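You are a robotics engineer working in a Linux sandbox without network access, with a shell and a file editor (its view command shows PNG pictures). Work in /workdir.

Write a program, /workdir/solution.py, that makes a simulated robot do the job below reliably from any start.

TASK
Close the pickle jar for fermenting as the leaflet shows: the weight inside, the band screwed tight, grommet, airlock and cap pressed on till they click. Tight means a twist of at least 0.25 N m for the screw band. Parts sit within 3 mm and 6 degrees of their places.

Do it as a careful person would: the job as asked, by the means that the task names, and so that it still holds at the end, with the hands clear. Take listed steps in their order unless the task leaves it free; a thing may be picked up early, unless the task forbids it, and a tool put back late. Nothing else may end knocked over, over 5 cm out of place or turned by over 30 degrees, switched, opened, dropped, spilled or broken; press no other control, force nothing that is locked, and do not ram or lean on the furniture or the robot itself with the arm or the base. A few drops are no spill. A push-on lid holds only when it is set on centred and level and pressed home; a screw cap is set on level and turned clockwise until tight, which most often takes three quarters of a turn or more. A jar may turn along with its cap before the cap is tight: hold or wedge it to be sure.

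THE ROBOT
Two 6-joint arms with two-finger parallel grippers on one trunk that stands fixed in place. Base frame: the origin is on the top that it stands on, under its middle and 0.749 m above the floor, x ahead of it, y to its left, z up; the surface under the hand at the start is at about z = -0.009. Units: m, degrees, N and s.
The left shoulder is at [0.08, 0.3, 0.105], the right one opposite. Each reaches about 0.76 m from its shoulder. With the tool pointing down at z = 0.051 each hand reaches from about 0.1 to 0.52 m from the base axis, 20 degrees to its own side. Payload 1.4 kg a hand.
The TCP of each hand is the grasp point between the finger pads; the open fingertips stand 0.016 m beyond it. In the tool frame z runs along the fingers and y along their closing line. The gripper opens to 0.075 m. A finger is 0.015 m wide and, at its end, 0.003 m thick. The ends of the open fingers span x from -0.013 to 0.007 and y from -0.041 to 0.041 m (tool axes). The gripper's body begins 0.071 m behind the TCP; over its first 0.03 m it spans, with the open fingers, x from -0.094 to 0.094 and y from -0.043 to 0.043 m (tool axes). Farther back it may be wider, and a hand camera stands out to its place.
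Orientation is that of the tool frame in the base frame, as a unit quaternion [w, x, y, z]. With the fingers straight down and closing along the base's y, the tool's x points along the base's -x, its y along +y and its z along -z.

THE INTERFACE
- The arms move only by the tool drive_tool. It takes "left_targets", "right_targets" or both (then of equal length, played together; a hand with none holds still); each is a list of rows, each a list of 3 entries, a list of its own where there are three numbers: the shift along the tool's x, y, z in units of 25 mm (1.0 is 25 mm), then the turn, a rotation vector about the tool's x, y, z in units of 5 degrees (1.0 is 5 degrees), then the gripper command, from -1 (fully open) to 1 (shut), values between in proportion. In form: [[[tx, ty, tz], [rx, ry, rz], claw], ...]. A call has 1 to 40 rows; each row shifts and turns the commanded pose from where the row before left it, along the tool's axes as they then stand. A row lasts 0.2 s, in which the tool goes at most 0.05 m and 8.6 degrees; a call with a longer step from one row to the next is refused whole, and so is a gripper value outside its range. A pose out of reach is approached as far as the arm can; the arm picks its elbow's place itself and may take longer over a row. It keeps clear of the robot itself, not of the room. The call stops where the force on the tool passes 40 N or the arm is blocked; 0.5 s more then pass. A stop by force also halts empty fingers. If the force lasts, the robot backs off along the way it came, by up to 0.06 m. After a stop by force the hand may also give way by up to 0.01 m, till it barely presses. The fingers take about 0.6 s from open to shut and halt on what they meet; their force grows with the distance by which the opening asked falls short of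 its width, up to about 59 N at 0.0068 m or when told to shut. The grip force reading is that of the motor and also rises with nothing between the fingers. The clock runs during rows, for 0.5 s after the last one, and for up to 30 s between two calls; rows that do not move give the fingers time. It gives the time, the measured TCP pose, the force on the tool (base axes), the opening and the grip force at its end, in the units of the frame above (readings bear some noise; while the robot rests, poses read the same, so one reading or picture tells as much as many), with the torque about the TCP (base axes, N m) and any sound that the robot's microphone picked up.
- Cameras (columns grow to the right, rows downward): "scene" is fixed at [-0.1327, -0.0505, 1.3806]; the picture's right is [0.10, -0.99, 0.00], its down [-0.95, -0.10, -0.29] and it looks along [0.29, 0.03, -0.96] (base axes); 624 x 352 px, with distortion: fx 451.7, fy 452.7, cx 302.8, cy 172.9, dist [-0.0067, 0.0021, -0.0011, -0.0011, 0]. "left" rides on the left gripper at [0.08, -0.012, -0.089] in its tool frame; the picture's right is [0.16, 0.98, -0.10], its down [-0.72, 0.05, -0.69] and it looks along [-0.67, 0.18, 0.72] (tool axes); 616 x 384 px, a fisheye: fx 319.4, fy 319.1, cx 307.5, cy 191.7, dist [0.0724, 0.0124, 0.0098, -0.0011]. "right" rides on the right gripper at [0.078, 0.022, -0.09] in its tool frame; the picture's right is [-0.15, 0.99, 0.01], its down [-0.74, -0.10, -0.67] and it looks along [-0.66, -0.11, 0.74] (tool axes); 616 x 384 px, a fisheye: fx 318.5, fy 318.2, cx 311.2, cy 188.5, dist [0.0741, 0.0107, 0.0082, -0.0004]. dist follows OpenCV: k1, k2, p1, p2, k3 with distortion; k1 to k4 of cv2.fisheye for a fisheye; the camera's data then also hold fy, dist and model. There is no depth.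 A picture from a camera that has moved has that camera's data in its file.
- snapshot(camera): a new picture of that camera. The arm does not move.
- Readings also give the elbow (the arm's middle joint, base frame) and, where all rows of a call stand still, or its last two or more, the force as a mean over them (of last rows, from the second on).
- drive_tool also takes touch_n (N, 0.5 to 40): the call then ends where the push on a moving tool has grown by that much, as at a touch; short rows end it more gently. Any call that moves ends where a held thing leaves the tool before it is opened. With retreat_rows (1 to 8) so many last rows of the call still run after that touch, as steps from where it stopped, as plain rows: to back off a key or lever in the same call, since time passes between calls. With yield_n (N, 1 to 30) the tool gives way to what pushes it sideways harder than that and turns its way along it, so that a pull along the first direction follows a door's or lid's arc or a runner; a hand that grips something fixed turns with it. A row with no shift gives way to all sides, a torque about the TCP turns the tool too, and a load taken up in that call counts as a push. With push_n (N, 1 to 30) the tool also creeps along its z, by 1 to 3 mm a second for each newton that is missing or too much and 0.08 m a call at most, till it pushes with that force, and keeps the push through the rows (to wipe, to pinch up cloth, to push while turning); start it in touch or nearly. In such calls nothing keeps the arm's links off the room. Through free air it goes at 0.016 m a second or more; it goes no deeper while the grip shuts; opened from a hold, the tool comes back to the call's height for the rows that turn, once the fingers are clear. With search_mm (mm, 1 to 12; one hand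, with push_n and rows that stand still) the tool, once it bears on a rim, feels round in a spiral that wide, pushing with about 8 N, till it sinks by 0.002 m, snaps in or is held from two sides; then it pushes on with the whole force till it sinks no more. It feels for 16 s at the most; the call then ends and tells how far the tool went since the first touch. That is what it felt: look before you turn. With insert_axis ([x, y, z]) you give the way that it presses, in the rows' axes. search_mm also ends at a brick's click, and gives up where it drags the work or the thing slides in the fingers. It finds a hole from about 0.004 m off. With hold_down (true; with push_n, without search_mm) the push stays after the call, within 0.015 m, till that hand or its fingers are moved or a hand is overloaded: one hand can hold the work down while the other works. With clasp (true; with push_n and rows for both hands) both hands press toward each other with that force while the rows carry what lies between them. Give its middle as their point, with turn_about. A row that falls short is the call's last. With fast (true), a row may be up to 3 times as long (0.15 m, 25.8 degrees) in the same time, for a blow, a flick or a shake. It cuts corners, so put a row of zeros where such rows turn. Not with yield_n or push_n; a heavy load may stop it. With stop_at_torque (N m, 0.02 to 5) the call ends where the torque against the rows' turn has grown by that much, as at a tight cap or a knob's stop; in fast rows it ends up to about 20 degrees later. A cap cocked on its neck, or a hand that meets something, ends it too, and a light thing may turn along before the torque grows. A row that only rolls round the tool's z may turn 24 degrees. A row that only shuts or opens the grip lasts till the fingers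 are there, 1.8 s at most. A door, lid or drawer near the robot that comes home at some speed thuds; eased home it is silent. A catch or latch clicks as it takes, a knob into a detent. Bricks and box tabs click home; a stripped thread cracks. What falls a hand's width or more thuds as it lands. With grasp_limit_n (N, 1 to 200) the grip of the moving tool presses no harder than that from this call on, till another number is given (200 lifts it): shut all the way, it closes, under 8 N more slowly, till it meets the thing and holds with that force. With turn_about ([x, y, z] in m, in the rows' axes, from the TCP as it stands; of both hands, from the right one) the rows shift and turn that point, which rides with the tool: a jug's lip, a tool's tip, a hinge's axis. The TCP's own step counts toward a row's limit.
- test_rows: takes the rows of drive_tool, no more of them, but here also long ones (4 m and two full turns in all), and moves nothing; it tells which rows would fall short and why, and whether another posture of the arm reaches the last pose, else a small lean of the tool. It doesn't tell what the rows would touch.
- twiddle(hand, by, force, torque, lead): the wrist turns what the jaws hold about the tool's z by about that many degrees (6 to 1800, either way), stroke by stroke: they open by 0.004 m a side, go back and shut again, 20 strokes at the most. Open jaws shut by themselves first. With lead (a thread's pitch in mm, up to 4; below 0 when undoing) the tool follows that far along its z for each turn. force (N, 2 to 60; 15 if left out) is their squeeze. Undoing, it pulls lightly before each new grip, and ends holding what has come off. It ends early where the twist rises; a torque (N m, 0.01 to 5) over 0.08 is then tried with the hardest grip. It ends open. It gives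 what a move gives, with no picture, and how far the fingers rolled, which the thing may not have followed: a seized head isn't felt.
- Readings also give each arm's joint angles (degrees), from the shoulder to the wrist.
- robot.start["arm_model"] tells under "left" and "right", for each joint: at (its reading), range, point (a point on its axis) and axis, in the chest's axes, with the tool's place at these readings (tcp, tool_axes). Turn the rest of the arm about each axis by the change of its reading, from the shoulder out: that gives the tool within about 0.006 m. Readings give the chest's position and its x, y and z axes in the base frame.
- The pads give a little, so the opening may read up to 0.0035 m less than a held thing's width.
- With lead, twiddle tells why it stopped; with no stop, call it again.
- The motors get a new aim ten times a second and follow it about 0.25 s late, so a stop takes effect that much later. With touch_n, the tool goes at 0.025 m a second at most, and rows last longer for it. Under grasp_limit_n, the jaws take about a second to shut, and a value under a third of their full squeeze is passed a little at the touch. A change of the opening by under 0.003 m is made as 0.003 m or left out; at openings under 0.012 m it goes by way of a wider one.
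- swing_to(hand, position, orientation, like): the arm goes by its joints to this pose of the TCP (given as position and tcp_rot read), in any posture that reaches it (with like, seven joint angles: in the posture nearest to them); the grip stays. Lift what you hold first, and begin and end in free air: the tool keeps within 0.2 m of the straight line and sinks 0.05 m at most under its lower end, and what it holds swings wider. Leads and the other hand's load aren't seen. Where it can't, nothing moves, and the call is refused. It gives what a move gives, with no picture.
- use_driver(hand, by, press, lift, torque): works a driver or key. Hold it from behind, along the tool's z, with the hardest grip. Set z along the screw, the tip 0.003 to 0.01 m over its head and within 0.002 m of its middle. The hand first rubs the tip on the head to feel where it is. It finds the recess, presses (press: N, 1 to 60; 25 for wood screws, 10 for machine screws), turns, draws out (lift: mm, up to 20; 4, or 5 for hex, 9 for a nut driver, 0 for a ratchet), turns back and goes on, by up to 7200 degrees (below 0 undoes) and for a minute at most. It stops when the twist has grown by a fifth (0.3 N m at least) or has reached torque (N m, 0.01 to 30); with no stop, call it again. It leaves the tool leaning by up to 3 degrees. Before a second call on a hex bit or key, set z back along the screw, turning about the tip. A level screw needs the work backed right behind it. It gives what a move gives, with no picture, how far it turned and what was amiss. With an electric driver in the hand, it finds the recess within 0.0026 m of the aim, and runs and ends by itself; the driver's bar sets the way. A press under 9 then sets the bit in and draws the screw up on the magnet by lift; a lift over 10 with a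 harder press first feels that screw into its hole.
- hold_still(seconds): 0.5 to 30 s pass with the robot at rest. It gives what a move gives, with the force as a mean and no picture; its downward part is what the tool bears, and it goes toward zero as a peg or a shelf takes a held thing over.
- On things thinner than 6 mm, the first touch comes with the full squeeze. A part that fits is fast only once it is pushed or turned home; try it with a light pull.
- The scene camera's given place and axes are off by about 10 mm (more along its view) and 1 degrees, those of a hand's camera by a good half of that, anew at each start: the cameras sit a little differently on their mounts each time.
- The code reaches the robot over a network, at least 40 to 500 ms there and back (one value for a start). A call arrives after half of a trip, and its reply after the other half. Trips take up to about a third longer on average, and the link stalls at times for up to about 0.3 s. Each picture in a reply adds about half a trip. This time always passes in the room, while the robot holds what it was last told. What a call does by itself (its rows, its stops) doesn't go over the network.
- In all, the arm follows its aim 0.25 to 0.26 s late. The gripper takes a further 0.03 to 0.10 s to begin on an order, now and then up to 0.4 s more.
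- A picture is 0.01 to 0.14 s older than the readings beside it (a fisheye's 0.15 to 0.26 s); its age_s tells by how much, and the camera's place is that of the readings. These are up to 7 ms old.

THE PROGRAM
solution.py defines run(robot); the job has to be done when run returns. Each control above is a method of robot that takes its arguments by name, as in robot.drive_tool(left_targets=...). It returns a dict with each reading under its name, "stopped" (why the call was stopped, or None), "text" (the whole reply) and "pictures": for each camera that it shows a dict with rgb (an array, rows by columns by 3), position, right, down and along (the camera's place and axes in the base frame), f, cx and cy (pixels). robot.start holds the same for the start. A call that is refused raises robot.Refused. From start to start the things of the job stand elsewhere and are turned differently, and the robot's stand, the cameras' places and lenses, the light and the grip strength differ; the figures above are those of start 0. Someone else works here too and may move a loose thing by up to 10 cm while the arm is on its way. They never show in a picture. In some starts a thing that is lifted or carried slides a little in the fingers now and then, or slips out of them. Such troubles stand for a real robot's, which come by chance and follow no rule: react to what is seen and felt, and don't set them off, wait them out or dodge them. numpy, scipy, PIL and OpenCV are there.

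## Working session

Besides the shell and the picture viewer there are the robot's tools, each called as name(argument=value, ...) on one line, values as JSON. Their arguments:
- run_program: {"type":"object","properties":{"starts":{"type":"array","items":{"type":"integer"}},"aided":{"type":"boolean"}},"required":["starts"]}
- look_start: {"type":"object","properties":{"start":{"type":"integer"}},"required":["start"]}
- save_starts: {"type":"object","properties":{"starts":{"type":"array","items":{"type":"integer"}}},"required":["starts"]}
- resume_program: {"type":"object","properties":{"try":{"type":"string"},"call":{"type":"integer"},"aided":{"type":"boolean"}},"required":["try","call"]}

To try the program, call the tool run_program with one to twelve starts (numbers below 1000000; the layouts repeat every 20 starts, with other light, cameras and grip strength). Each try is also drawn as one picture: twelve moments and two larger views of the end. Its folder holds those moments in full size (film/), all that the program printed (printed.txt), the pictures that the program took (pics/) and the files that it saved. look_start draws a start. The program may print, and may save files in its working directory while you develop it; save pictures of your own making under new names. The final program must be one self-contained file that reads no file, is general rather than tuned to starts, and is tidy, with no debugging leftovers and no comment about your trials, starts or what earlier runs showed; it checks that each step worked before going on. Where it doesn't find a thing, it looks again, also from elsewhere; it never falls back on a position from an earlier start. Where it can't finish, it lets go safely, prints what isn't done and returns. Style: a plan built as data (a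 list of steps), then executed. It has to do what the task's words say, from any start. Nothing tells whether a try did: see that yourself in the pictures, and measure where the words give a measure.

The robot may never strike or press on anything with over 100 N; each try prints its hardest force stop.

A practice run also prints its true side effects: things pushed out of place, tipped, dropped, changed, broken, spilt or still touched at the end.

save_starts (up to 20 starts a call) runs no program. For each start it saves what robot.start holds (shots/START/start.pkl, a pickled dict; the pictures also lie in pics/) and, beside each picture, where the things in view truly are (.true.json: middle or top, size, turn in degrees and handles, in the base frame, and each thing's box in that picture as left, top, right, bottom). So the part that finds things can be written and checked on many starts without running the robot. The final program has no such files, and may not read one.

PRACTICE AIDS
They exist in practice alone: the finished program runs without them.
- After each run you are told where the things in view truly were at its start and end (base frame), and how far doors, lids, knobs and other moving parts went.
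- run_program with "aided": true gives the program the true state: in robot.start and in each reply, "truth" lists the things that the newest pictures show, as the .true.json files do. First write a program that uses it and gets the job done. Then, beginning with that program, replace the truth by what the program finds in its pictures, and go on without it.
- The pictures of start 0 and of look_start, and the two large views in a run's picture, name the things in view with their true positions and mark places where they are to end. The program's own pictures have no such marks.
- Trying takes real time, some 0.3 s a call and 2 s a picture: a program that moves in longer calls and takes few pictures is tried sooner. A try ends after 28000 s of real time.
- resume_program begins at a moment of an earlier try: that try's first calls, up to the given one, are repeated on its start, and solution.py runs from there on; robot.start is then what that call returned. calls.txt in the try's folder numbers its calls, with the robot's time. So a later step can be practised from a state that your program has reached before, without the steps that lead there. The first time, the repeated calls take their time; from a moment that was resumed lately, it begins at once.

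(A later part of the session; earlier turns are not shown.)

```bash
cd /workdir; cat src/s7_hands.py src/s4_world.py
```

```text
# ---------------------------------------------------------------- taking and setting down

class Handler(Workcell):
    """Picks parts up however they lie, and sets them down."""

    def __init__(self, robot):
        super().__init__(robot)
        self.failed_grips = []

    def pitch_costs(self, arm, part, foot):
        """Pitches of the hand from a part's axis, and their costs, if its foot has to be held at a given place."""
        if foot is None:
            pitches = np.arange(-130, 170, 5) * DEG
            return pitches, 5 * abs(pitches - 10 * DEG)
        pitches = np.arange(10, 68 if part is AIRLOCK else 40, 2) * DEG
        axes = hand_axes(arm.bearing_to(foot), pitches)
        pitches = pitches[arm.slack(Pose(foot + part.grip.height * UP - apply(axes, PINCH), axes)) > 6 * DEG]
        return pitches, 8 * pitches

    def choose_grip(self, arm, part, foot, near=0.0):
        """The cost of the best grip on a part, and its tool pose. near is the cost of moving the joints."""
        pose, grip = self.world.poses[part], part.grip
        pitches, costs = self.pitch_costs(arm, part, foot)
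        if not len(pitches):
            return np.inf, None
        axes = frame(pose.axis) @ hand_axes(*grid(YAWS, pitches).T)
        pinch = pose.at(grip.height)
        pinch[2] = max(pinch[2], pose.to_world(part.shape.hull)[:, 2].min() + 2 * MM + PINCH_HEIGHT)
        tools = Pose(pinch - apply(axes, PINCH + arm.sign * grip.offset * LEFT), axes)
        costs = np.where(tools.axis[:, 2] < -0.6, np.tile(costs, len(YAWS)), np.inf)
        for failed in self.failed_grips:
            costs += 2 * (norm(tools.place - failed.place) < 0.03) * (abs(axes[..., 1] @ failed.axes[:, 1]) > 0.92)
        ignore = [part, JAR] if self.world.on_jar(pinch) else [part]

        def rate(poses, joints):
            backed = arm.model.joints(poses.shifted(-0.025 * poses.axis))
            room = np.minimum(*(self.room(arm, each, grip.opening, ignore, low=True, alone=True)
                                for each in (joints, backed)))
            strain = 300 * np.maximum(0, 0.012 - room) + near * abs(joints - arm.joints).sum(1)
            return np.where(room < 1.5 * MM, np.inf, strain)

        index, cost = self.best_posture(arm, tools, costs, rate)
        return cost + 4 * abs(norm((pose.place - arm.model.linkage.base) * FLAT) - 0.3), tools[index]

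    def examine(self, arm, part):
        """Looks at a part from close by and notes how it lies. Tells whether it stands level on the ground."""
        world, view = self.world, self.look(arm)
        known = world.poses.pop(part)
        guesses = world.ways_to_rest(part, known.at(part.shape.middle)) + [known]
        pose = world.match([view], part, guesses, 0.014, 0.7)
        if not world.note(part, pose):
            raise Setback(f'the {part.name} is not where it was')
        middle = pose.at(part.shape.middle)
        level = world.ways_to_rest(part, middle * FLAT)[0]
        if angle_between(pose.axis, UP) > 5 * DEG or abs(level.place - pose.place)[2] > 6 * MM:
            return False
        world.poses[part] = Pose(middle - part.shape.middle * UP, np.eye(3), doubt=depth_doubt(view, part.shape, middle))
        self.weigh_height(part, level.place[2], 1.5 * MM)
        return True

    def weigh_height(self, part, height, doubt):
        """Corrects where a picture showed a part to be by what else is known of the height of its foot."""
        pose = self.world.poses[part]
        pose.place = blend([(pose.place, pose.doubt), (pose.place * FLAT + height * UP, scatter(UP, doubt, 0.1))])

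    def take(self, part, foot=None):
        """Picks a part up so that its foot can be held at a given place. Returns the arm, or None if neither can."""
        world, grip = self.world, part.grip
        offers = {arm: self.choose_grip(arm, part, foot) for arm in self.arms}
        arm = min(offers, key=lambda each: offers[each][0])
        cost, tool = offers[arm]
        for _ in range(3):
            if not np.isfinite(cost):
                return None
            self.park(self.other(arm))
            arm.opening = grip.opening
            self.failed_grips.append(tool)
            self.travel(arm, arm.model.joints(arm.within_reach(tool.shifted(-0.045 * tool.axis))))
            self.failed_grips.pop()
            level = self.examine(arm, part)
            planned, (cost, tool) = tool, self.choose_grip(arm, part, foot, near=2)
            if np.isfinite(cost) and norm(turn_vector(tool.seen_from(planned).axes)) < 20 * DEG:
                break
        else:
            raise Setback(f'the pictures do not agree on how the {part.name} lies')
        self.failed_grips.append(tool)
        arm.settle(tool.shifted(-0.008 * tool.axis), 1.5 * MM)
        if level and grip.tip < 0.01:
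            tool = self.feel_ground(arm, part, tool)
        arm.settle(tool, MM, pace=4 * MM)
        hold = world.poses.pop(part).seen_from(arm.tool)
        hold = Pose(hold.place, frame(hold.axis))
        arm.set_fingers(0.0, grip.force)
        if not 0.5 * grip.width < arm.width < grip.width + 0.01:
            raise Setback(f'the fingers did not close on the {part.name}')
        arm.load, arm.hold = part, hold.shifted((arm.sign * grip.offset - hold.at(grip.tip)[1]) * LEFT)
        arm.move(tool.shifted(0.014 * UP), pace=5 * MM)
        if part is not JAR:
            arm.move(tool.shifted(0.03 * UP))
        self.failed_grips.pop()
        self.check_hold(arm, self.look(arm), lengthwise=0.5 * MM, across=3 * MM)
        return arm

    def feel_ground(self, arm, part, tool):
        """Touches the ground beside a part with the open fingers, and corrects the part's place and the grip by that."""
        pose = self.world.poses[part]
        error, before = arm.lower(tool.shifted(-part.grip.tip * UP), 4, 5 * MM), pose.place
        if error > 5 * MM:
            raise Setback(f'the fingers did not come down beside the {part.name}')
        if error > -5 * MM:
            self.weigh_height(part, before[2] + error, 0.2 * MM)
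        return tool.shifted(pose.place - before)

    def check_hold(self, arm, view, lengthwise=1.5 * MM, across=0.6 * MM):
        """Sees how the part sits between the fingers, given how sure its place along and across its axis is."""
        part, tool, held = arm.load, arm.tool, arm.held
        if arm.width < 0.8 * part.grip.width:
            return
        swings = turn(grid(spread(12, 12) if part.grip.offset else [0], spread(16, 4), [0]) * DEG)
        guesses = [held] + [tool.carrying(arm.hold.turned(each, PINCH)) for each in swings]
        tip = part.grip.tip
        seen = sight(view, part.shape, guesses, 7 * MM, part.grip.play, tip)
        if seen.support > part.proof:
            slide, doubt, prior = seen.at(tip) - held.at(tip), seen.doubt[:3, :3], scatter(held.axis, lengthwise, across)
            if slide @ np.linalg.solve(doubt + prior, slide) > 5:
                prior += scatter(tool.axes[:, 1], 0.0, 4 * MM)
            arm.hold = seen.shifted(blend([(np.zeros(3), doubt), (-slide, prior)])).seen_from(tool)

    def let_go(self, arm, target):
        """Eases off any push, opens the fingers and lifts the hand. Notes where the part was left."""
        part, rest = arm.load, arm.ease_off(target)
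        self.world.poses[part], arm.load = arm.held, None
        arm.set_fingers(part.grip.width + 0.009)
        arm.move(rest.shifted(0.016 * UP), pace=6 * MM)
        arm.move(rest.shifted(0.016 * UP - 0.03 * rest.axis))

    def holding_at(self, arm, pose):
        """The tool pose, facing away from the arm's base, that holds its load at a pose."""
        tool = Pose(pose.place, frame(pose.axis)).carrying(upright(np.zeros(3)).seen_from(arm.hold))
        yaw = arm.bearing_to(pose.place) + np.pi / 2 - bearing(tool.axes[:, 1])
        return tool.turned(about(pose.axis, yaw), pose.place)

    def spot_costs(self, part, spots, arms):
        """How bad places are for standing a part: crowded, on the board's edge or out of the arms' best reach."""
        world = self.world
        spots = spots * FLAT + along(world.ground(spots), UP)
        room = world.room(spots[:, None] + along([0.04, 0.11], UP), np.array([0, 0.04]), [part], low=True)
        reach = np.max([abs(norm(spots - arm.model.linkage.base) - 0.37) for arm in arms], 0)
        return (reach + 0.8 * np.maximum(0, part.shape.radius + 0.065 - room) + (room < part.shape.radius + 0.022)
                + (abs(world.beyond_board(spots)) < part.shape.radius + 8 * MM))

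    def free_spot(self, part, arms):
        spots = grid(np.arange(0.21, 0.45, 0.01), spread(0.3, 0.01), [0])
        spot = spots[self.spot_costs(part, spots, arms).argmin()]
        return spot + self.world.ground(spot) * UP

    def set_down(self, arm):
        """Stands the held part on a free spot, as nearly upright as the hand can hold it; the airlock is laid down."""
        part, offers = arm.load, []
        spot = self.free_spot(part, self.arms if part is JAR else [arm])
        level = self.holding_at(arm, upright(spot))
        for tipping in about(heading(arm.bearing_to(spot) + np.pi / 2), np.arange(-90, 180, 3) * DEG):
            rest = self.world.resting(part.shape, spot, tipping @ UP)
            target = level.turned(tipping, spot).shifted(rest.place - spot)
            joints = arm.model.joints(target)[None]
            if arm.slack(target) > 3 * DEG and self.room(arm, joints, arm.width, low=True, alone=True) > 2 * MM:
                offers.append((abs(angle_between(rest.axis, UP) - (part is AIRLOCK) * np.pi / 2), target))
        if not offers:
            raise Setback(f'there is no way to set the {part.name} down')
        target = min(offers, key=lambda offer: offer[0])[1]
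        self.travel(arm, arm.model.joints(arm.within_reach(target.shifted(0.014 * UP))))
        arm.settle(target.shifted(8 * MM * UP), 2 * MM)
        arm.lower(target, 10 if part is JAR else 3, 6 * MM)
        self.let_go(arm, target)

    def rearrange(self, part):
        """Moves a part that cannot be gripped well as it lies, or else a neighbour that is in the way."""
        poses = self.world.poses
        gaps = {each: norm((pose.place - poses[part].place) * FLAT) - each.shape.height for each, pose in poses.items()
                if each not in (part, AIRLOCK)}
        for each in [part] + sorted(gaps, key=gaps.get)[:2]:
            arm = self.take(each)
            if arm:
                return self.set_down(arm)
        del poses[part]
        raise Setback(f'there is no way to grip the {part.name}')

    def fetch(self, part, foot):
        """Gets a part into a hand, in a grip in which its foot can be brought to a place. Returns the arm."""
        for arm in self.arms:
            if arm.load is part and arm.slack(self.holding_at(arm, upright(foot))) > 2 * DEG:
                return arm
            if arm.load:
                self.set_down(arm)
        if part not in self.world.poses:
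            self.find(part)
        for _ in range(3):
            arm = self.take(part, foot)
            if arm:
                return arm
            self.rearrange(part)
        raise Setback(f'there is no good grip on the {part.name}')

# ---------------------------------------------------------------- the things of the job

# In the tool's axes: the middle of the fingers' ends, and their lowest corner when the hand is pitched.
PINCH, FINGERTIP = np.array([(0, 0, 11), (6, 0, 17)]) * MM
PINCH_HEIGHT = 7.5 * MM


@dataclass(frozen=True)
class Grip:
    """How a part is held. tip is the fingertips' height over its foot, offset their distance from its axis."""
    tip: float
    width: float
    opening: float
    force: float
    offset: float = 0.0

    @property
    def height(self):
        return self.tip + PINCH_HEIGHT

    @property
    def play(self):
        """How far the part is likely to tilt across and about the fingers' closing line, and about its axis."""
        return np.array([3 if self.offset else 0.4, 0.7, 0.1]) * DEG


@dataclass(eq=False)
class Part:
    """A part: colour is its range of redness, blueness and lightness; it can lie at the inclinations rests."""
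    name: str
    shape: Turned
    colour: list
    rests: tuple
    grip: Grip
    seat: float = 0.0
    proof: float = 0.3

    def likeness(self, views, pose):
        """The share of the part that shows its colour in the views, if it is at a pose."""
        core = [view.project(pose.to_world(self.shape.core)) for view in views]
        shown = np.array([sample(view.clear, pixels) for view, pixels in zip(views, core)])
        alike = np.array([view.likeness(pixels, self.colour) for view, pixels in zip(views, core)])
        return (shown * alike).sum() / (shown.sum() + 1)


JAR = Part('jar', Turned.from_millimetres(
    [(0, 0), (39, 0), (39, 82), (22, 100), (0, 100)], [(22.5, 100), (42.2, 82), (42, 1.5)],
    [(27.2, 108, 27.2, 124), (42, 8, 42.3, 82), (39, 82, 22.5, 100), (42.2, 82, 26, 106), (39.1, 8, 39.1, 82)]),
    [(-0.15, 0.12), (-0.9, -0.24), (-0.9, 0.4)], (0,), Grip(0.106, 0.054, 0.075, 200), proof=0.13)
WEIGHT = Part('glass weight', Turned.from_millimetres(
    [(0, 0), (21.3, 0), (21.3, 10), (7, 10), (7, 23), (0, 23)], [(21.3, 10), (21.1, 0.4), (6.9, 23.2), (7, 10.5)],
    [(21.4, 0, 21.4, 10), (7, 10, 7, 23)]),
    [(-0.32, -0.09), (-0.2, 0.06), (-0.6, 0.4)], (0, 138), Grip(0.013, 0.014, 0.034, 30), seat=0.098, proof=0.14)
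RING = Part('sealing ring', Turned.from_millimetres(
    [(20.1, 0), (23, 0), (23, 5), (27.1, 5), (27.1, 8), (20.1, 8)],
    [(27.1, 8), (20.1, 8), (27.1, 5), (20.1, 0), (23, 0)], [(27.1, 5, 27.1, 8)]),
    [(0.25, 1.3), (-0.9, 0.4), (-0.7, 0.7)], (0,), Grip(0.0035, 0.007, 0.024, 20, 0.0236), seat=0.119)
LID = Part('vented lid', Turned.from_millimetres(
    [(6.9, 6), (16.5, 6), (16.5, 0), (19.2, 0), (19.2, 6), (27.1, 6), (27.1, 9), (6.9, 9)],
    [(27.1, 9), (6.9, 9), (27.1, 6), (6.9, 6), (19.2, 0)], [(27.1, 6, 27.1, 9)]),
    [(-0.18, 0.08), (-0.04, 0.28), (0.0, 1.2)], (0,), Grip(0.005, 0.054, 0.074, 25), seat=0.121)
BAND = Part('screw band', Turned.from_millimetres(
    [(28, 0), (30.7, 0), (30.4, 20), (22.1, 20), (22.1, 17.5), (28, 17.5)],
    [(30.3, 20), (22.1, 20), (22.1, 17.5), (30.7, 0), (28, 0)], [(30.8, 0, 30.8, 20)]),
    [(0.05, 0.45), (-1.5, -0.3), (-0.9, 0.7)], (0, 90, 180), Grip(0.007, 0.061, 0.075, 200), seat=0.112)
GROMMET = Part('grommet', Turned.from_millimetres(
    [(4.5, 0), (6.1, 0), (6.1, 6), (10.6, 6), (10.6, 14), (4.5, 14)],
    [(10.6, 14), (10.6, 6.3), (6.1, 0), (4.5, 14), (4.5, 0)], [(10.6, 6, 10.6, 14), (6.1, 0, 6.1, 6)]),
    [(-0.2, 0.2), (-0.25, 0.3), (-3.0, -0.6)], (0, 52, 90, 180), Grip(0.0085, 0.022, 0.042, 12), seat=0.124, proof=0.22)
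AIRLOCK = Part('airlock', Turned.from_millimetres(
    [(0, 13.5), (15, 13.5), (15, 58), (0, 58)], [(16, 59), (13, 58.6), (16, 13.3), (4.2, 0)],
    [(16, 13, 16, 59), (4.2, 0, 4.2, 13)]),
    [(-0.11, 0.05), (-0.06, 0.2), (-0.55, 0.3)], (0, 90, 180), Grip(0.028, 0.032, 0.054, 40), seat=0.125, proof=0.14)
FLOAT = Part('airlock float', Turned.from_millimetres(
    [(0, 28), (8.5, 28), (8.5, 0), (10.4, 0), (10.4, 30), (0, 30)], [(10.4, 30), (10.3, 0), (8.5, 0)],
    [(10.3, 0, 10.4, 30)]),
    [(-1.5, -0.18), (0.26, 1.2), (-0.8, 0.6)], (0, 90, 180), Grip(0.022, 0.021, 0.042, 15), seat=0.149, proof=0.2)
CAP = Part('airlock cap', Turned.from_millimetres(
    [(0, 8), (16.5, 8), (16.5, 0), (19.3, 0), (19.3, 12), (0, 12)], [(19.3, 12), (19.1, 0), (16.5, 0)],
    [(19.2, 0, 19.3, 12)]),
    [(0.22, 2.5), (-0.8, 1.2), (-0.8, 0.7)], (0, 90, 180), Grip(0.004, 0.039, 0.060, 30), seat=0.175)
PARTS = [JAR, BAND, LID, RING, CAP, FLOAT, WEIGHT, GROMMET, AIRLOCK]

SOCKET, SOCKET_SIZE = np.array([0.12, 0.05, 0.0]), np.array([0.016, 0.016, 0.017])
LEAFLET_FACE = np.array([(-0.21, 0, 0.004), (0.21, 0, 0.004), (0.21, 0.149, 0.267), (-0.21, 0.149, 0.267)])
LEAFLET_BOX, LEAFLET_NORMAL = np.array([0.21, 0.097, 0.267]), np.array([0, -0.866, 0.5])
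# The robot's fixed pieces as boxes (middle, half size): the arms' foot plates, the mast's foot and its pole.
FIXTURES = np.array([[(0.06, 0.3, 0), (0.045, 0.115, 0.025)], [(0.06, -0.3, 0), (0.045, 0.115, 0.025)],
                     [(0, 0, 0), (0.056, 0.033, 0.045)], [(0, 0, 0), (0.033, 0.056, 0.045)],
                     [(0, 0, 0), (0.042, 0.038, 0.1)], [(-0.013, 0, 0.12), (0.026, 0.018, 0.02)],
                     [(-0.031, 0, 0.17), (0.03, 0.018, 0.03)], [(-0.097, 0, 0.35), (0.074, 0.018, 0.15)]])


def spot_leaflet(views, board):
    """The pose of the leaflet, which stands on the table behind the board."""
    face = Wire(list(zip(LEAFLET_FACE, np.roll(LEAFLET_FACE, 1, 0))), 0.02)
    places = board.to_world(grid(spread(0.45, 0.008), np.arange(0.12, 0.35, 0.008), [0])) * FLAT
    views = [copy(view) for view in views]
    for view in views:
        width = 0.006 / view.pixel_size(view.eye * FLAT)
        view.soft_grain = blurred(view.grain, width) - blurred(view.grain, 3 * width)
    found = [pose for axes in about(UP, spread(14, 2) * DEG) @ board.axes
             for pose in best_shifts(views, face, Pose((board.place - BOARD_SIZE) * UP, axes), places, 2)]
    return best_of(fit(views, face, pose, [0.02, 0.02, MM], [1e-3, 1e-3, 3 * DEG], (8, 5, 3, 2))
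                   for pose in sorted(found, key=lambda pose: -pose.support)[:8])


class World:
    """What is known of the table: board, leaflet, where the parts are and which of them are on the jar."""

    def __init__(self, views):
        self.board = calibrate(views, spot_board(views))
        for view in views:
            anchor(view, self.board)
        balance_colours(views, self.board)
        self.table = self.board.place[2] - BOARD_SIZE[2]
        self.leaflet = spot_leaflet(views, self.board)
        self.poses, self.fitted = {}, []

    def note(self, part, pose, strictness=1.0):
        """Keeps a pose of a part if the pictures bear it out, and tells whether they do."""
        if pose.support > strictness * part.proof:
            self.poses[part] = pose
        return self.poses.get(part) is pose

    def beyond_board(self, points):
        return box_distance(self.board.to_own(points)[..., :2], BOARD_SIZE[:2] / 2)

    def ground(self, points):
        return self.table + BOARD_SIZE[2] * (self.beyond_board(points) < 0)

    def shape(self, part):
        """The shape of a part; the jar's includes what has been fitted to it."""
        if part is JAR and self.fitted:
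            return Turned.stacked([(each.shape, each.seat) for each in [JAR] + self.fitted])
        return part.shape

    def seat_shape(self):
        """What shows best where the next part has to go: the parts that close the jar, or else the jar."""
        if len(self.fitted) > 1:
            return Turned.stacked([(part.shape, part.seat) for part in self.fitted[1:]])
        return Turned(self.shape(JAR).sections, JAR.shape.rims, JAR.shape.walls)

    def seat_proof(self):
        return 0.25 if RING in self.fitted else JAR.proof

    def on_jar(self, point):
        if JAR not in self.poses:
            return False
        offset = point - self.poses[JAR].place
        return norm(offset * FLAT) < 0.035 and offset[2] > 0.08

    def room(self, points, radii, ignore=(), low=False):
        """The least gap between sets of spheres and the things on the table. If low, they may skim the ground."""
        on_board, on_leaflet = self.board.to_own(points), self.leaflet.to_own(points)
        over_board, over_table = on_board[..., 2] - radii, points[..., 2] - self.table - radii
        if low:
            over_board, over_table = 3 * (over_board + 2 * MM), 3 * (over_table + 2 * MM)
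        ground = np.minimum(over_table, np.maximum(over_board, self.beyond_board(points) - radii - 2 * MM))
        leaflet = np.maximum(box_distance(on_leaflet - LEAFLET_BOX * LEFT, LEAFLET_BOX), on_leaflet @ LEAFLET_NORMAL)
        gaps = [leaflet - 8 * MM, box_distance(on_board - SOCKET, SOCKET_SIZE)]
        gaps += [box_distance(points - middle, half) for middle, half in FIXTURES]
        gaps += [self.shape(part).distance(pose.to_own(points)) for part, pose in self.poses.items()
                 if part not in ignore]
        return np.minimum(np.min(gaps, 0) - radii, ground).min(-1)

    def resting(self, shape, spot, axis):
        """The pose of a shape that is lowered on to the ground with its middle over a spot."""
        pose = Pose(spot - shape.middle * axis, frame(axis))
        hull = pose.to_world(shape.hull)
        hull = np.vstack([hull, (hull + np.roll(hull, 4, 0)) / 2, (hull + np.roll(hull, 6, 0)) / 2])
        return Pose(pose.place + (self.ground(hull) - hull[:, 2]).max() * UP, pose.axes)

    def ways_to_rest(self, part, spot):
        """Poses in which a part could lie with its middle near a spot, the upright one first."""
        if part is AIRLOCK and norm(self.board.to_own(spot)[:2] - SOCKET[:2]) < 0.015:
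            return [upright(self.board.to_world(SOCKET) + 4 * MM * UP)]
        if part is not JAR and self.on_jar(spot):
            return [Pose(spot - part.shape.middle * axis, frame(axis)) for axis in inclined((0, 8, 17, 30), 30)]
        axes = inclined(part.rests, 15)
        if abs(self.beyond_board(spot)) < part.shape.radius + 5 * MM:
            out = unit(self.beyond_board(spot + MM * np.eye(3)) - self.beyond_board(spot))
            tipped = about(np.cross(UP, out), np.arange(8, 60, 8) * DEG)
            axes = np.vstack([axes] + [tipped @ axis for axis in axes if abs(axis[2]) > 0.99])
        return [self.resting(part.shape, spot, axis) for axis in axes]

    def likely_spots(self, views, part):
        """Places where the views show a patch of a part's colour and size, or its top rim."""
        chart, shape = Chart(2 * MM), part.shape
        offsets = chart.offsets(shape.radius + 0.014)
        reach, (rim_radius, rim_height) = norm(offsets), shape.rims[0]
        inside = (reach < shape.radius) & (reach > shape.sections[0][:, 0].min() - 3 * MM)
        outside = (reach > shape.radius + 4 * MM) & (reach < shape.radius + 0.014)
        rim = abs(reach - rim_radius) < 2 * MM
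        points = chart.points + along(blurred(self.ground(chart.points), 3) + rim_height, UP)
        colour = grain = weight = 0
        for view in views:
            pixels = view.project(points)
            shown = sample(view.clear, pixels) * np.minimum(1, MM / view.pixel_size(points))
            colour += shown * view.likeness(pixels, part.colour)
            grain += along(shown, grain_of(sample(view.image, pixels)))
            weight += shown
        colour, grain = colour / (weight + 0.3), along(1 / (weight + 0.3), grain)
        patch = filtered(colour, inside / inside.sum())
        circle = sum(filtered(grain[..., i], rim * wave(2 * bearing(offsets))) for i, wave in enumerate((np.cos, np.sin)))
        spots = [self.board.to_world(SOCKET) * FLAT] if part is AIRLOCK else []
        for scores in (circle * patch, patch - filtered(colour, outside / outside.sum()), circle):
            spots += [spot for spot, _ in chart.peaks(scores, 2, 2 * shape.radius)
                      if all(norm(spot - other) > 6 * MM for other in spots)]
        return spots

    def match(self, views, part, guesses, reach, benefit=0.0):
        """The best fit of a part near any of the guesses, of which the first is the likeliest.

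        Its support counts both edges and colour; benefit is the share of it that a wrong colour leaves.
        """
        shape, middle = self.shape(part), guesses[0].at(part.shape.middle)
        views = [view for view in views if view.sees(guesses[0].to_world(shape.core)).mean() > 0.4]
        views = sorted(views, key=lambda view: view.pixel_size(middle))[:5]
        if not views:
            return Pose(guesses[0].place, guesses[0].axes)
        steps = spread(reach, max(reach / 9, 2 * views[0].pixel_size(middle)))
        shifts = grid(steps, steps, [-3 * MM, 0, 3 * MM])
        first, *others = (best_shifts(views, shape, guess, shifts, 1)[0] for guess in guesses)
        found = [fit(views, shape, start, [2 * MM, 2 * MM, MM], 3 * DEG, (3, 2, 2), shape.middle)
                 for start in [first] + sorted(others, key=lambda pose: -pose.support)[:4]]
        for pose in found:
            pose.support *= min(1, benefit + 1.5 * part.likeness(views, pose))
            pose.support *= 1 if pose is found[0] else 0.8 + 0.12 * pose.axis[2]
        return best_of(found)

    def search(self, views, part):
        """The best match of a part anywhere on the table that other things do not hide."""
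        others = [pose.to_world(self.shape(other).hull) for other, pose in self.poses.items() if other is not part]
        views = [view.without(*others) for view in views]
        fixed = [self.leaflet.to_world(LEAFLET_FACE)] + [middle + half * CUBE for middle, half in FIXTURES]
        open_views = [view.without(*fixed, *view.arms) for view in views]
        return best_of(self.match(views, part, self.ways_to_rest(part, spot), 0.012)
                       for spot in self.likely_spots(open_views, part))
```

```bash
cd /workdir; cat src/s8_job.py; cat dev/debug.py
```

```text
# ---------------------------------------------------------------- the skills of the job

THREAD_LEAD = 3.8 * MM / (2 * np.pi)
TIGHT = 0.33  # newton metres: the twist that is asked for, and a margin for the wrist's friction
PRESS = 30  # newtons


class Job(Handler):
    """The steps of closing the jar. Each one ends by checking its result, and raises a Setback if that is wrong."""

    def station_jar(self, _=None, leeway=0.04):
        """Sees to it that the jar stands level and clear of other things, where both arms can work on it."""
        if JAR not in self.world.poses:
            self.find(JAR)
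        jar, spot = self.world.poses[JAR], self.free_spot(JAR, self.arms)
        here, there = self.spot_costs(JAR, np.array([jar.place, spot]), self.arms)
        if here > there + leeway or angle_between(jar.axis, UP) > 4 * DEG:
            self.set_down(self.fetch(JAR, spot + 0.03 * UP))
        self.place_jar(self.world.poses[JAR].at(JAR.shape.middle))

    def place_jar(self, point):
        """Notes that the jar stands on the ground under a point."""
        self.world.poses[JAR] = upright(point * FLAT + self.world.ground(point) * UP)

    def sight_seat(self, arm, reach):
        """Where a hand's own camera shows the jar's top to be, as measured from the held part, and how sure that is."""
        shape, view = self.world.seat_shape(), self.look(arm)
        self.check_hold(arm, view)
        view = view.without(arm.held.to_world(arm.load.shape.hull))
        seat = sight(view, shape, [self.world.poses[JAR]], reach, 0.3 * DEG, shape.height)
        if seat.support < self.world.seat_proof():
            del self.world.poses[JAR]
            raise Setback('the jar is not where it was')
        return [(seat.at(shape.height), seat.doubt[:3, :3] + depth_doubt(view, arm.load.shape, arm.held.place))]

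    def sight_gap(self, arm):
        """The same from the other hand's camera, which sees how far the part is from the first one."""
        part, shape, jar = arm.load, self.world.seat_shape(), self.world.poses[JAR]
        view, hand, held = self.look(self.other(arm)), hand_bodies(arm.tool, arm.width), arm.held
        seat = sight(view.without(*hand, held.to_world(part.shape.hull)), shape, [jar], 8 * MM, 0.3 * DEG, shape.height)
        view.eye = view.eye + jar.at(shape.height) - seat.at(shape.height)
        slides = along(spread(7, 1.5) * MM, unit(held.place - arm.model.camera_on(arm.tool).place))
        guesses = [held] + [held.shifted(slide) for slide in slides]
        seen = sight(view.without(*hand), part.shape, guesses, 3 * MM, 2 * part.grip.play, 0.0)
        if seat.support < self.world.seat_proof() or seen.support < 0.8 * part.proof:
            return []
        return [(jar.at(shape.height) + held.place - seen.place, (seat.doubt + seen.doubt)[:3, :3])]

    def over_seat(self, arm, height):
        return self.holding_at(arm, upright(self.world.poses[JAR].at(arm.load.seat + height)))

    def present(self, step):
        """Fetches a step's part and holds it level and centred just over its seat. Returns the arm."""
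        part, world = step.part, self.world
        if JAR not in world.poses:
            self.station_jar(leeway=0.12)
        arm = self.fetch(part, world.poses[JAR].at(part.seat + step.entry + 6 * MM))
        self.travel(arm, arm.model.joints(arm.within_reach(self.over_seat(arm, step.entry + 0.025))))
        self.place_jar(blend(self.sight_seat(arm, 0.015)))
        top = world.poses[JAR].at(world.seat_shape().height)
        sightings = [(top, scatter(UP, 1.5 * MM, 3 * MM))]
        arm.move(self.over_seat(arm, step.entry + 0.014))
        watched = self.watch(self.other(arm), world.poses[JAR].at(part.seat + step.entry), beside=arm)
        for _ in range(3):
            arm.settle(self.over_seat(arm, step.entry + 8 * MM), MM)
            sightings += self.sight_seat(arm, 7 * MM) + (self.sight_gap(arm) if watched else [])
            self.place_jar(blend(sightings))
            if norm((arm.held.place - world.poses[JAR].place) * FLAT) < 1.5 * MM:
                break
        arm.hold = arm.held.shifted((top - blend(sightings)) * UP).seen_from(arm.tool)
        return arm

    def inspect(self, part):
        """Tells by both hands' cameras whether a part sits in its place on the jar, and notes where it is."""
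        world, jar = self.world, self.world.poses[JAR]
        layer, below = Turned.stacked([(part.shape, part.seat)]), world.seat_shape()
        sections = layer.sections + ([] if part is FLOAT else below.sections)
        layer, below = (Turned(sections, shape.rims, shape.walls) for shape in (layer, below))
        middle, gaps, tilts = layer.middle, [], []
        for arm in sorted(self.arms, key=lambda each: norm(each.tool.place - jar.at(layer.height))):
            if self.watch(arm, jar.at(layer.height)):
                view = self.look(arm)
                seen = sight(view, layer, [jar], 6 * MM, 3 * DEG, middle)
                seat = fit([view], below, upright(seen.at(middle) - middle * UP), 2 * MM, 0.4 * DEG, pivot=middle)
                if seen.support > part.proof and part.likeness([view], seen.shifted(part.seat * seen.axis)) > 0.1:
                    gaps.append((seen.at(middle) - seat.at(middle), (seen.doubt + seat.doubt)[:3, :3]))
                    tilts.append((np.cross(UP, seen.axis), seen.doubt[3:, 3:]))
        if not gaps:
            return False
        seated = upright(jar.at(part.seat))
        world.poses[part] = seated.turned(turn(blend(tilts)), jar.at(middle)).shifted(blend(gaps))
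        return norm(blend(gaps)) < 3 * MM and norm(blend(tilts)) < 5 * DEG

    def accept(self, part):
        self.world.poses.pop(part, None)
        self.world.fitted.append(part)

    def seek(self, arm, step, doubtful=False):
        """Lowers the held part into its seat; where it bears on the rim, tries the next likeliest place.

        If doubtful, only a rim that was felt counts, and not its expected height. Returns the pose that was aimed for.
        """
        centred, rim = self.over_seat(arm, step.release), step.entry - step.release
        offsets = grid(spread(6, 0.3), spread(3, 0.3), [0]) * MM
        odds = np.exp(-norm(offsets / [1.5 * MM, 0.7 * MM, 1]))
        offsets, heights, tried = offsets @ about(UP, -arm.bearing_to(centred.place)), [], []

        def tap(offset):
            target, clear = centred.shifted(offset), max([rim, *heights]) + 3 * MM
            if heights:
                arm.move(arm.tool.shifted((clear - arm.height_over(target)) * UP))
            arm.settle(target.shifted(clear * UP), 0.5 * MM)
            heights.append(arm.lower(target, 5, MM))
            tried.append((arm.tool.place - centred.place) * FLAT)

        for _ in range(8 if doubtful else 14):
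            tap(offsets[odds.argmax()])
            odds *= 1 - 0.95 * np.exp(-(norm(offsets - tried[-1]) / (1.1 * MM)) ** 4)
            sunk = max([-np.inf if doubtful else rim, *heights]) - 2.5 * MM
            if not arm.clicked and heights[-1] >= sunk > min(heights):
                tap(tried[np.argmin(heights)])
            if arm.clicked or heights[-1] < sunk:
                return centred.shifted(tried[-1])
        if doubtful:
            return self.seek(arm, step)
        raise Setback(f'the {step.part.name} does not go in')

    def lay_in(self, step):
        part, world = step.part, self.world
        if not (part in world.poses and world.on_jar(world.poses[part].place) and self.inspect(part)):
            arm = self.present(step)
            self.let_go(arm, self.seek(arm, step))
            if not self.inspect(part):
                raise Setback(f'the {part.name} does not sit in its place')
        self.accept(part)

    def press_in(self, step):
        part, arm = step.part, self.present(step)
        for doubtful in (False, True):
            target = self.seek(arm, step, doubtful)
            if arm.clicked or angle_between(target.axis, -UP) > 42 * DEG:
                break
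            arm.set_fingers(0.0, 50)
            arm.lower(target, PRESS, 0.016)
            if arm.clicked:
                break
            arm.ease_off(target)
        self.let_go(arm, target)
        if not arm.clicked and part is not AIRLOCK:
            self.push_home(arm, part, target)
        if not arm.clicked:
            raise Setback(f'the {part.name} did not click')
        self.inspect(part)
        self.accept(part)

    def push_home(self, arm, part, target):
        """Presses with the fingertips on the top of a part that was let go at a pose."""
        top = target.shifted(self.world.poses[part].at(part.shape.height) - target.to_world(FINGERTIP))
        arm.move(top.shifted(0.016 * UP))
        arm.set_fingers(0.45 * part.grip.width)
        arm.settle(top.shifted(8 * MM * UP), MM)
        arm.lower(top, PRESS, 0.018)
        arm.move(arm.ease_off(top).shifted(0.025 * UP))

    def screw_on(self, step):
        arm = self.present(step)
        grip = self.seek(arm, step)
        self.park(self.other(arm))
        self.twist(arm, grip, -20 * DEG, 6)
        tight, strokes = False, 0
        while not tight and strokes < 14:
            grip, sweep = self.regrip_band(arm, grip, -1)
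            strokes += 1
            if self.twist(arm, grip, sweep + 10 * DEG, 22, stop_at_torque=TIGHT) or arm.moment[2] > 0.7 * TIGHT:
                self.twist(arm, arm.ease_off(self.as_turned(arm, grip)), -10 * DEG, 27)
                tight = arm.moment[2] > TIGHT
        self.let_go(arm, self.as_turned(arm, grip))
        self.place_jar(self.world.poses[BAND].place)
        if tight and self.inspect(BAND):
            return self.accept(BAND)
        self.park(self.other(arm))
        self.travel(arm, arm.model.joints(arm.within_reach(grip.shifted(0.03 * UP))))
        for _ in range(min(strokes, 7) + 1):
            grip, sweep = self.regrip_band(arm, grip, 1)
            self.twist(arm, grip, sweep, 27 if tight else 8)
            tight = False
        self.let_go(arm, self.as_turned(arm, grip))
        raise Setback('the band did not screw down tight and level')

    def as_turned(self, arm, grip):
        """A grip on the band, turned about the band's axis as far as the hand has got."""
        angle = bearing(arm.tool.axes[:, 1]) - bearing(grip.axes[:, 1])
        return grip.turned(about(UP, angle), grip.to_world(PINCH))

    def regrip_band(self, arm, grip, sense):
        """Takes the band anew, for as long a turn as the arm can make in a sense. Returns that grip and turn."""
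        if arm.load:
            arm.ease_off(self.as_turned(arm, grip))
            self.world.poses[BAND], arm.load = upright(arm.held.place), None
        arm.set_fingers(FULL_OPENING)
        view, felt = self.look(arm), self.world.poses[BAND]
        seen = sight(view, BAND.shape, [felt], 6 * MM, 2 * DEG, BAND.grip.height)
        if seen.support < BAND.proof:
            raise Setback('the band is not where it was')
        centre = blend([(seen.at(BAND.grip.height), seen.doubt[:3, :3]), (felt.at(BAND.grip.height), np.eye(3) * 2e-6)])
        yaws = sense * spread(60, 5) * DEG
        axes = hand_axes(arm.bearing_to(centre) + yaws, angle_between(grip.axis, -UP))
        tools = Pose(centre - apply(axes, PINCH), axes)
        room = self.room(arm, arm.model.joints(tools), FULL_OPENING, [JAR, BAND])
        usable = (arm.slack(tools) > 4 * DEG) & (room > 5 * MM)
        stretch = max(np.split(np.arange(len(yaws)), np.flatnonzero(~usable)), key=len)[1:]
        if len(stretch) < 6:
            raise Setback('there is no room to turn the band')
        arm.settle(tools[stretch[0]], MM)
        arm.set_fingers(0.0, BAND.grip.force)
        del self.world.poses[BAND]
        arm.load, arm.hold = BAND, upright(centre - BAND.grip.height * UP).seen_from(tools[stretch[0]])
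        return tools[stretch[0]], yaws[stretch[-1]] - yaws[stretch[0]]

    def twist(self, arm, grip, angle, push, **options):
        """Turns the held band, pressing the jar down so that it cannot turn along. Tells whether that was stopped."""
        depth, centre = 0.0, grip.to_world(PINCH)
        while arm.force[2] < push and depth < 0.03:
            depth += np.clip((push + 2 - arm.force[2]) / 3000, 1.5 * MM, 6 * MM)
            arm.move(grip.shifted(-depth * UP), push=min(push, 2000 * depth))
        aims = [arm.command(grip.turned(about(UP, each), centre).shifted((THREAD_LEAD * each - depth) * UP), push)
                for each in stepped(0, angle, int(abs(angle) / (3 * DEG)) + 1)]
        return arm.drive(aims + aims[-1:] * 2, **options)

    def recover(self):
        """Draws both hands back from whatever they were doing, and notes where a lost part will have landed."""
        for arm in self.arms:
            part, arm.dropped = arm.dropped, None
            if part and self.world.on_jar(arm.held.place):
                self.world.poses[part] = upright(self.world.poses[JAR].at(part.seat + 4 * MM))
            with suppress(Setback):
                if not arm.load and arm.opening < arm.width - 2 * MM:
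                    arm.set_fingers(arm.width + 0.012)
                if self.world and self.room(arm, arm.joints[None]) < 0.01:
                    arm.move(arm.tool.shifted(0.035 * UP))

    def withdraw(self):
        """Sets down whatever is still held, and takes both hands clear."""
        for arm in self.arms * 2:
            try:
                if arm.load:
                    self.set_down(arm)
                self.park(arm)
            except Setback:
                self.recover()


# ---------------------------------------------------------------- the plan

@dataclass(frozen=True)
class Step:
    """entry and release are heights over the part's seat: where it clears what it goes into, and where it is let go."""
    words: str
    skill: object
    part: Part = None
    entry: float = 0.0
    release: float = 0.0


ATTEMPTS = 5
PLAN = [
    Step('look over the table', Job.survey),
    Step('stand the jar where both hands reach it', Job.station_jar, JAR),
    Step('lay the weight into the jar', Job.lay_in, WEIGHT, entry=0.026),
    Step('lay the sealing ring on the rim', Job.lay_in, RING, entry=0.005, release=0.001),
    Step('lay the lid on the ring', Job.lay_in, LID, entry=0.006, release=0.001),
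    Step('screw the band tight', Job.screw_on, BAND, entry=0.018, release=0.007),
    Step('press the grommet into the lid', Job.press_in, GROMMET, entry=0.006),
    Step('press the airlock into the grommet', Job.press_in, AIRLOCK, entry=0.013),
    Step('put the float into the airlock', Job.lay_in, FLOAT, entry=0.035, release=0.016),
    Step('press the cap on the airlock', Job.press_in, CAP, entry=0.009),
]


def carry_out(job, step):
    for _ in range(ATTEMPTS):
        try:
            step.skill(job, step)
            return True
        except Setback as setback:
            print(f'Setback: {setback}.')
            job.recover()
    return False


def run(robot):
    job, steps = Job(robot), list(PLAN)
    while steps and carry_out(job, steps[0]):
        steps.pop(0)
    job.withdraw()
    print('Not done: ' + '; '.join(step.words for step in steps) if steps else 'The jar is closed.')


# ================= development instrumentation
import pickle as _pk, traceback as _tb, time as _tm, sys as _sys
_N = {'jar': 'pickle jar'}
class _D: log = []; rec = []; truth = {}; n = 0; crops = []; depth = 0; job = None; t = 0; last = {}
def _L(*a): _D.log.append(f'{_D.n:4d} ' + ' ' * _D.depth + ' '.join(str(x) for x in a))
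def _f(v, k=1e3, d=1): return '(' + ' '.join(f'{x * k:.{d}f}' for x in np.ravel(v)) + ')'
def _rel(part):
    if part is None: return ""
    t, j = _D.truth.get(_N.get(part.name, part.name)), _D.truth.get('pickle jar')
    if not t or not j: return ''
    if part is JAR or norm(np.array(t['centre'][:2]) - j['centre'][:2]) > .04: return f"T{_f(t['centre'], d=0)} t{t['tilt']}"
    return f"T{_f(np.r_[np.array(t['centre'][:2]) - j['centre'][:2], t['centre'][2] - t['size'][2] / 2 - j['foot_top_z'][0] - part.seat], d=0)} t{t['tilt']}" + (f" y{t['yaw']:.0f}/{j['yaw']:.0f}" if part is BAND else '') + (f" JT{j['tilt']}" if j['tilt'] else '')
class _Robot:
    def __init__(self, r):
        self.r, self.start, self.Refused = r, r.start, r.Refused; self.keep('start', {}, r.start)
    def keep(self, name, kw, res):
        _D.truth.update({t['name']: t for t in res.get('truth', [])}); _D.t = res.get('time_s', _D.t); _D.last = res
        _D.rec.append((name, kw, {k: ({c: {a: b for a, b in p.items() if a != 'rgb'} for c, p in v.items()} if k == 'pictures' else v) for k, v in res.items() if k != 'text'}))
    def __getattr__(self, name):
        def call(**kw):
            _D.n += 1
            if _D.n > _MAXCALLS: raise KeyboardInterrupt('call budget')
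            try: res = getattr(self.r, name)(**kw)
            except self.Refused as e: _L('REFUSED', name, e); _D.rec.append((name, kw, str(e))); raise
            self.keep(name, kw, res)
            extra = {k: v for k, v in res.items() if not (k.startswith(('left_', 'right_', 'chest')) or 'allow' in k or 'so far' in k or k.startswith('stopped in') or k in ('text', 'truth', 'pictures', 'time_s', 'taken')) and v}
            if extra: _L('!', name, extra)
            return {k: v for k, v in res.items() if k != 'truth'}
        return call
def _crop(view, shape, pose, label, size=220):
    P = shape.edges(view, pose)[0]
    if not len(P): return
    U = view.project(P); u = (U.max(0) + U.min(0)) / 2; k = size / (np.ptp(U, axis=0).max() + 24)
    M = np.array([[-k, 0, size / 2 + k * u[0]], [0, -k, size / 2 + k * u[1]]])
    im = cv2.warpAffine(view.image, M, (size, size), flags=cv2.INTER_CUBIC)
    im = (255 * (im / max(np.percentile(im, 99.5), 1)).clip(0, 1) ** 0.7).astype(np.uint8)
    for p, c in zip(U @ M[:, :2].T + M[:, 2], sample(view.clear, U)):
        if c > .5: cv2.circle(im, tuple((p * 16).astype(int)), 6, (0, 0, 255), -1, cv2.LINE_AA, 4)
    for col, w in (((0, 0, 0), 3), ((0, 255, 0), 1)): cv2.putText(im, f'{_D.n} {label} {pose.support:.2f}', (2, 12), 0, .42, col, w)
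    _D.crops.append((_D.n, label, cv2.imencode('.jpg', im[..., ::-1])[1]))
def _safe(f, *a, **k):
    try: return f(*a, **k)
    except Exception as e: return f'DEBUG ERROR {e!r}'
def _wrap(owner, name, before=None, after=None):
    ns = globals()
    if not (name in ns if owner is None else hasattr(owner, name)): return
    f = ns[name] if owner is None else getattr(owner, name)
    def g(*a, **k):
        if before: _L(_safe(before, *a, **k))
        _D.depth += bool(before); caller = _sys._getframe(1).f_code.co_name
        try: r = f(*a, **k)
        finally: _D.depth -= bool(before)
        _D.caller = caller
        if after:
            m = _safe(after, r, *a, **k)
            if m: _L(m)
        return r
    if owner is None: ns[name] = g
    else: setattr(owner, name, g)
def _tilt(p): return f'{angle_between(p.axis, UP) / DEG:.1f}'
def _drive(r, a, aims, **k):
    part = a.load or getattr(_D, 'part', None); mine = ''
    w = _D.job.world
    if a.load and w and JAR in w.poses and a.load is not JAR and norm((a.held.place - w.poses[JAR].place) * FLAT) < .04:
        mine = f'me{_f(a.held.at(part.shape.middle) - w.poses[JAR].at(part.seat + part.shape.middle))} t{_tilt(a.held)}'
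    return f"{a.side[0]} n{len(aims)} {_f(a.tool.place, d=0)} e{_f(a.reading.place - a.aim.place)} F{_f(a.force, 1, 0)} Mz{a.moment[2]:.2f} w{a.width * 1e3:.1f} {mine} {_rel(part) if part else ''}"
_wrap(Arm, 'drive', None, _drive)
def _sight(r, view, shape, guesses, reach, tilt, pivot):
    side = [a.side[0] for a in _D.job.arms if a.model is view.source]
    _crop(view, shape, r, f'{_D.caller[:9]} {side[0] if side else "s"}')
    return f'sight {_D.caller} {side} r{shape.radius * 1e3:.0f} s{r.support:.2f} d{_f(r.at(pivot) - guesses[0].at(pivot))} ax{_f(r.axis[:2], 1 / DEG)} sd{_f(np.sqrt(np.diag(r.doubt)[:3]))}'
_wrap(None, 'sight', None, _sight)
def _match(r, w, views, part, *a):
    if len(views) == 1: _crop(views[0], w.shape(part), r, 'match')
_wrap(World, 'match', None, _match)
_wrap(World, 'note', None, lambda r, w, part, pose, *a: f'note {part.name} {r} s{pose.support:.2f} {_f(pose.at(part.shape.middle), d=0)} t{_tilt(pose)} {_rel(part)}')
_wrap(Job, 'choose_grip', None, lambda r, j, arm, part, *a, **k: f'grip {arm.side} cost {r[0]:.1f} q{_f(arm.model.joints(r[1]), 1 / DEG, 0)} pitch {angle_between(r[1].axis, -j.world.poses[part].axis) / DEG:.0f}')
for _n in ('sight_seat', 'sight_gap'): _wrap(Job, _n, None, lambda r, j, arm, *a: f'SEAT {arm.load.name} {"own" if a else "side"} ' + (f'mid{_f(arm.held.at(arm.load.shape.middle) - r[0][0] - (arm.load.seat + arm.load.shape.middle - j.world.seat_shape().height) * UP)}' if r else 'none') + f' t{_tilt(arm.held)} {_rel(arm.load)}')
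_wrap(Job, 'check_hold', None, lambda r, j, arm, *a, **k: f'hold {arm.load.name} {_f(arm.hold.at(arm.load.grip.height) - PINCH)} ax{_f(arm.hold.axis[:2], 1 / DEG)}')
_wrap(Job, 'watch', None, lambda r, j, arm, point, **k: f'watch {arm.side} {r} q{_f(arm.joints, 1 / DEG, 0)} d{norm(arm.model.camera_on(arm.tool).place - point):.2f}')
_wrap(Arm, 'lower', lambda arm, t, *a, **k: f'lower {a}', lambda r, arm, *a, **k: f'LOWERED {r * 1e3:.1f} {_rel(arm.load)}')
_wrap(None, 'blend', None, lambda r, e: f'blend {_f(r)} of ' + ' '.join(_f(v) for v, _ in e) if _D.caller == 'inspect' and norm(e[0][0]) > 0 else None)
for _n in ('take', 'find', 'let_go', 'set_down', 'present', 'twist', 'recover', 'push_home', 'rearrange'): _wrap(Job, _n, lambda *a, _n=_n, **k: _n)
_wrap(Job, 'inspect', lambda j, p: 'inspect', lambda r, j, p: f'INSPECT {p.name} {r} ' + (f'me{_f(j.world.poses[p].at(p.shape.middle) - j.world.poses[JAR].at(p.seat + p.shape.middle))} t{_tilt(j.world.poses[p])} ' if p in j.world.poses else '') + _rel(p))
_wrap(Part, 'likeness', None, lambda r, p, v, pose: f'like {r:.2f}' if _D.caller == 'inspect' else None)
_wrap(Job, 'present', None, lambda arm, j, s: f'PRESENTED {s.part.name} {arm.side[0]} p{angle_between(arm.tool.axis, -UP) / DEG:.0f} me{_f(arm.held.at(s.part.shape.middle) - j.world.poses[JAR].at(s.part.seat + s.part.shape.middle))} {_rel(s.part)}')
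_wrap(Job, 'weigh_height', None, lambda r, j, p, h, d: f'weigh {h * 1e3:.1f} -> {_f(j.world.poses[p].place)}')
def _step(job, step): _D.job = job; _D.part = step.part; return f'=== {step.words} t={_D.t}'
_wrap(None, 'carry_out', _step)
_wrap(Job, 'survey', lambda j, s: setattr(_D, 'job', j) or 'survey')
def _P(p): return p and (p.place, p.axes)
def _look(r, j, arm=None):
    w = j.world
    _D.looks.append(dict(n=_D.n, side=arm.side if arm else 'scene', cam=(r.eye, r.axes), caller=_D.caller, truth=dict(_D.truth), pic=len(_D.looks) + 1,
        arms={a.side: dict(reading=_P(a.reading), width=a.width, load=a.load and a.load.name, hold=_P(a.hold), errors=a.model.errors, cast=a.model.cast, mount=_P(a.model.mount)) for a in j.arms},
        scene=(j.scene_camera.errors, j.scene_camera.cast),
        world=w and dict(board=_P(w.board), leaflet=_P(w.leaflet), poses={p.name: _P(x) for p, x in w.poses.items()}, fitted=[p.name for p in w.fitted])))
_D.looks = []
_wrap(Job, 'look', None, _look)
_print, _run = print, run
def print(*a): _L('PRINT', *a); _print(_D.n, *a)
_MAXCALLS = 1100
def run(robot):
    t0 = _tm.process_time()
    try: _run(_Robot(robot))
    except BaseException: _L(_tb.format_exc()[-600:]); _print(_tb.format_exc()[-300:])
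    finally:
        _L('END', f't={_D.t} cpu={_tm.process_time() - t0:.0f}', *[f'{p.name.split()[-1][:4]}:{_rel(p)[1:]}' for p in PARTS])
        open('log.txt', 'w').write('\n'.join(_D.log)); _pk.dump(_D.rec, open('rec.pkl', 'wb')); _pk.dump(_D.looks, open('looks.pkl', 'wb')); _pk.dump(_D.crops, open('crops.pkl', 'wb'))
```

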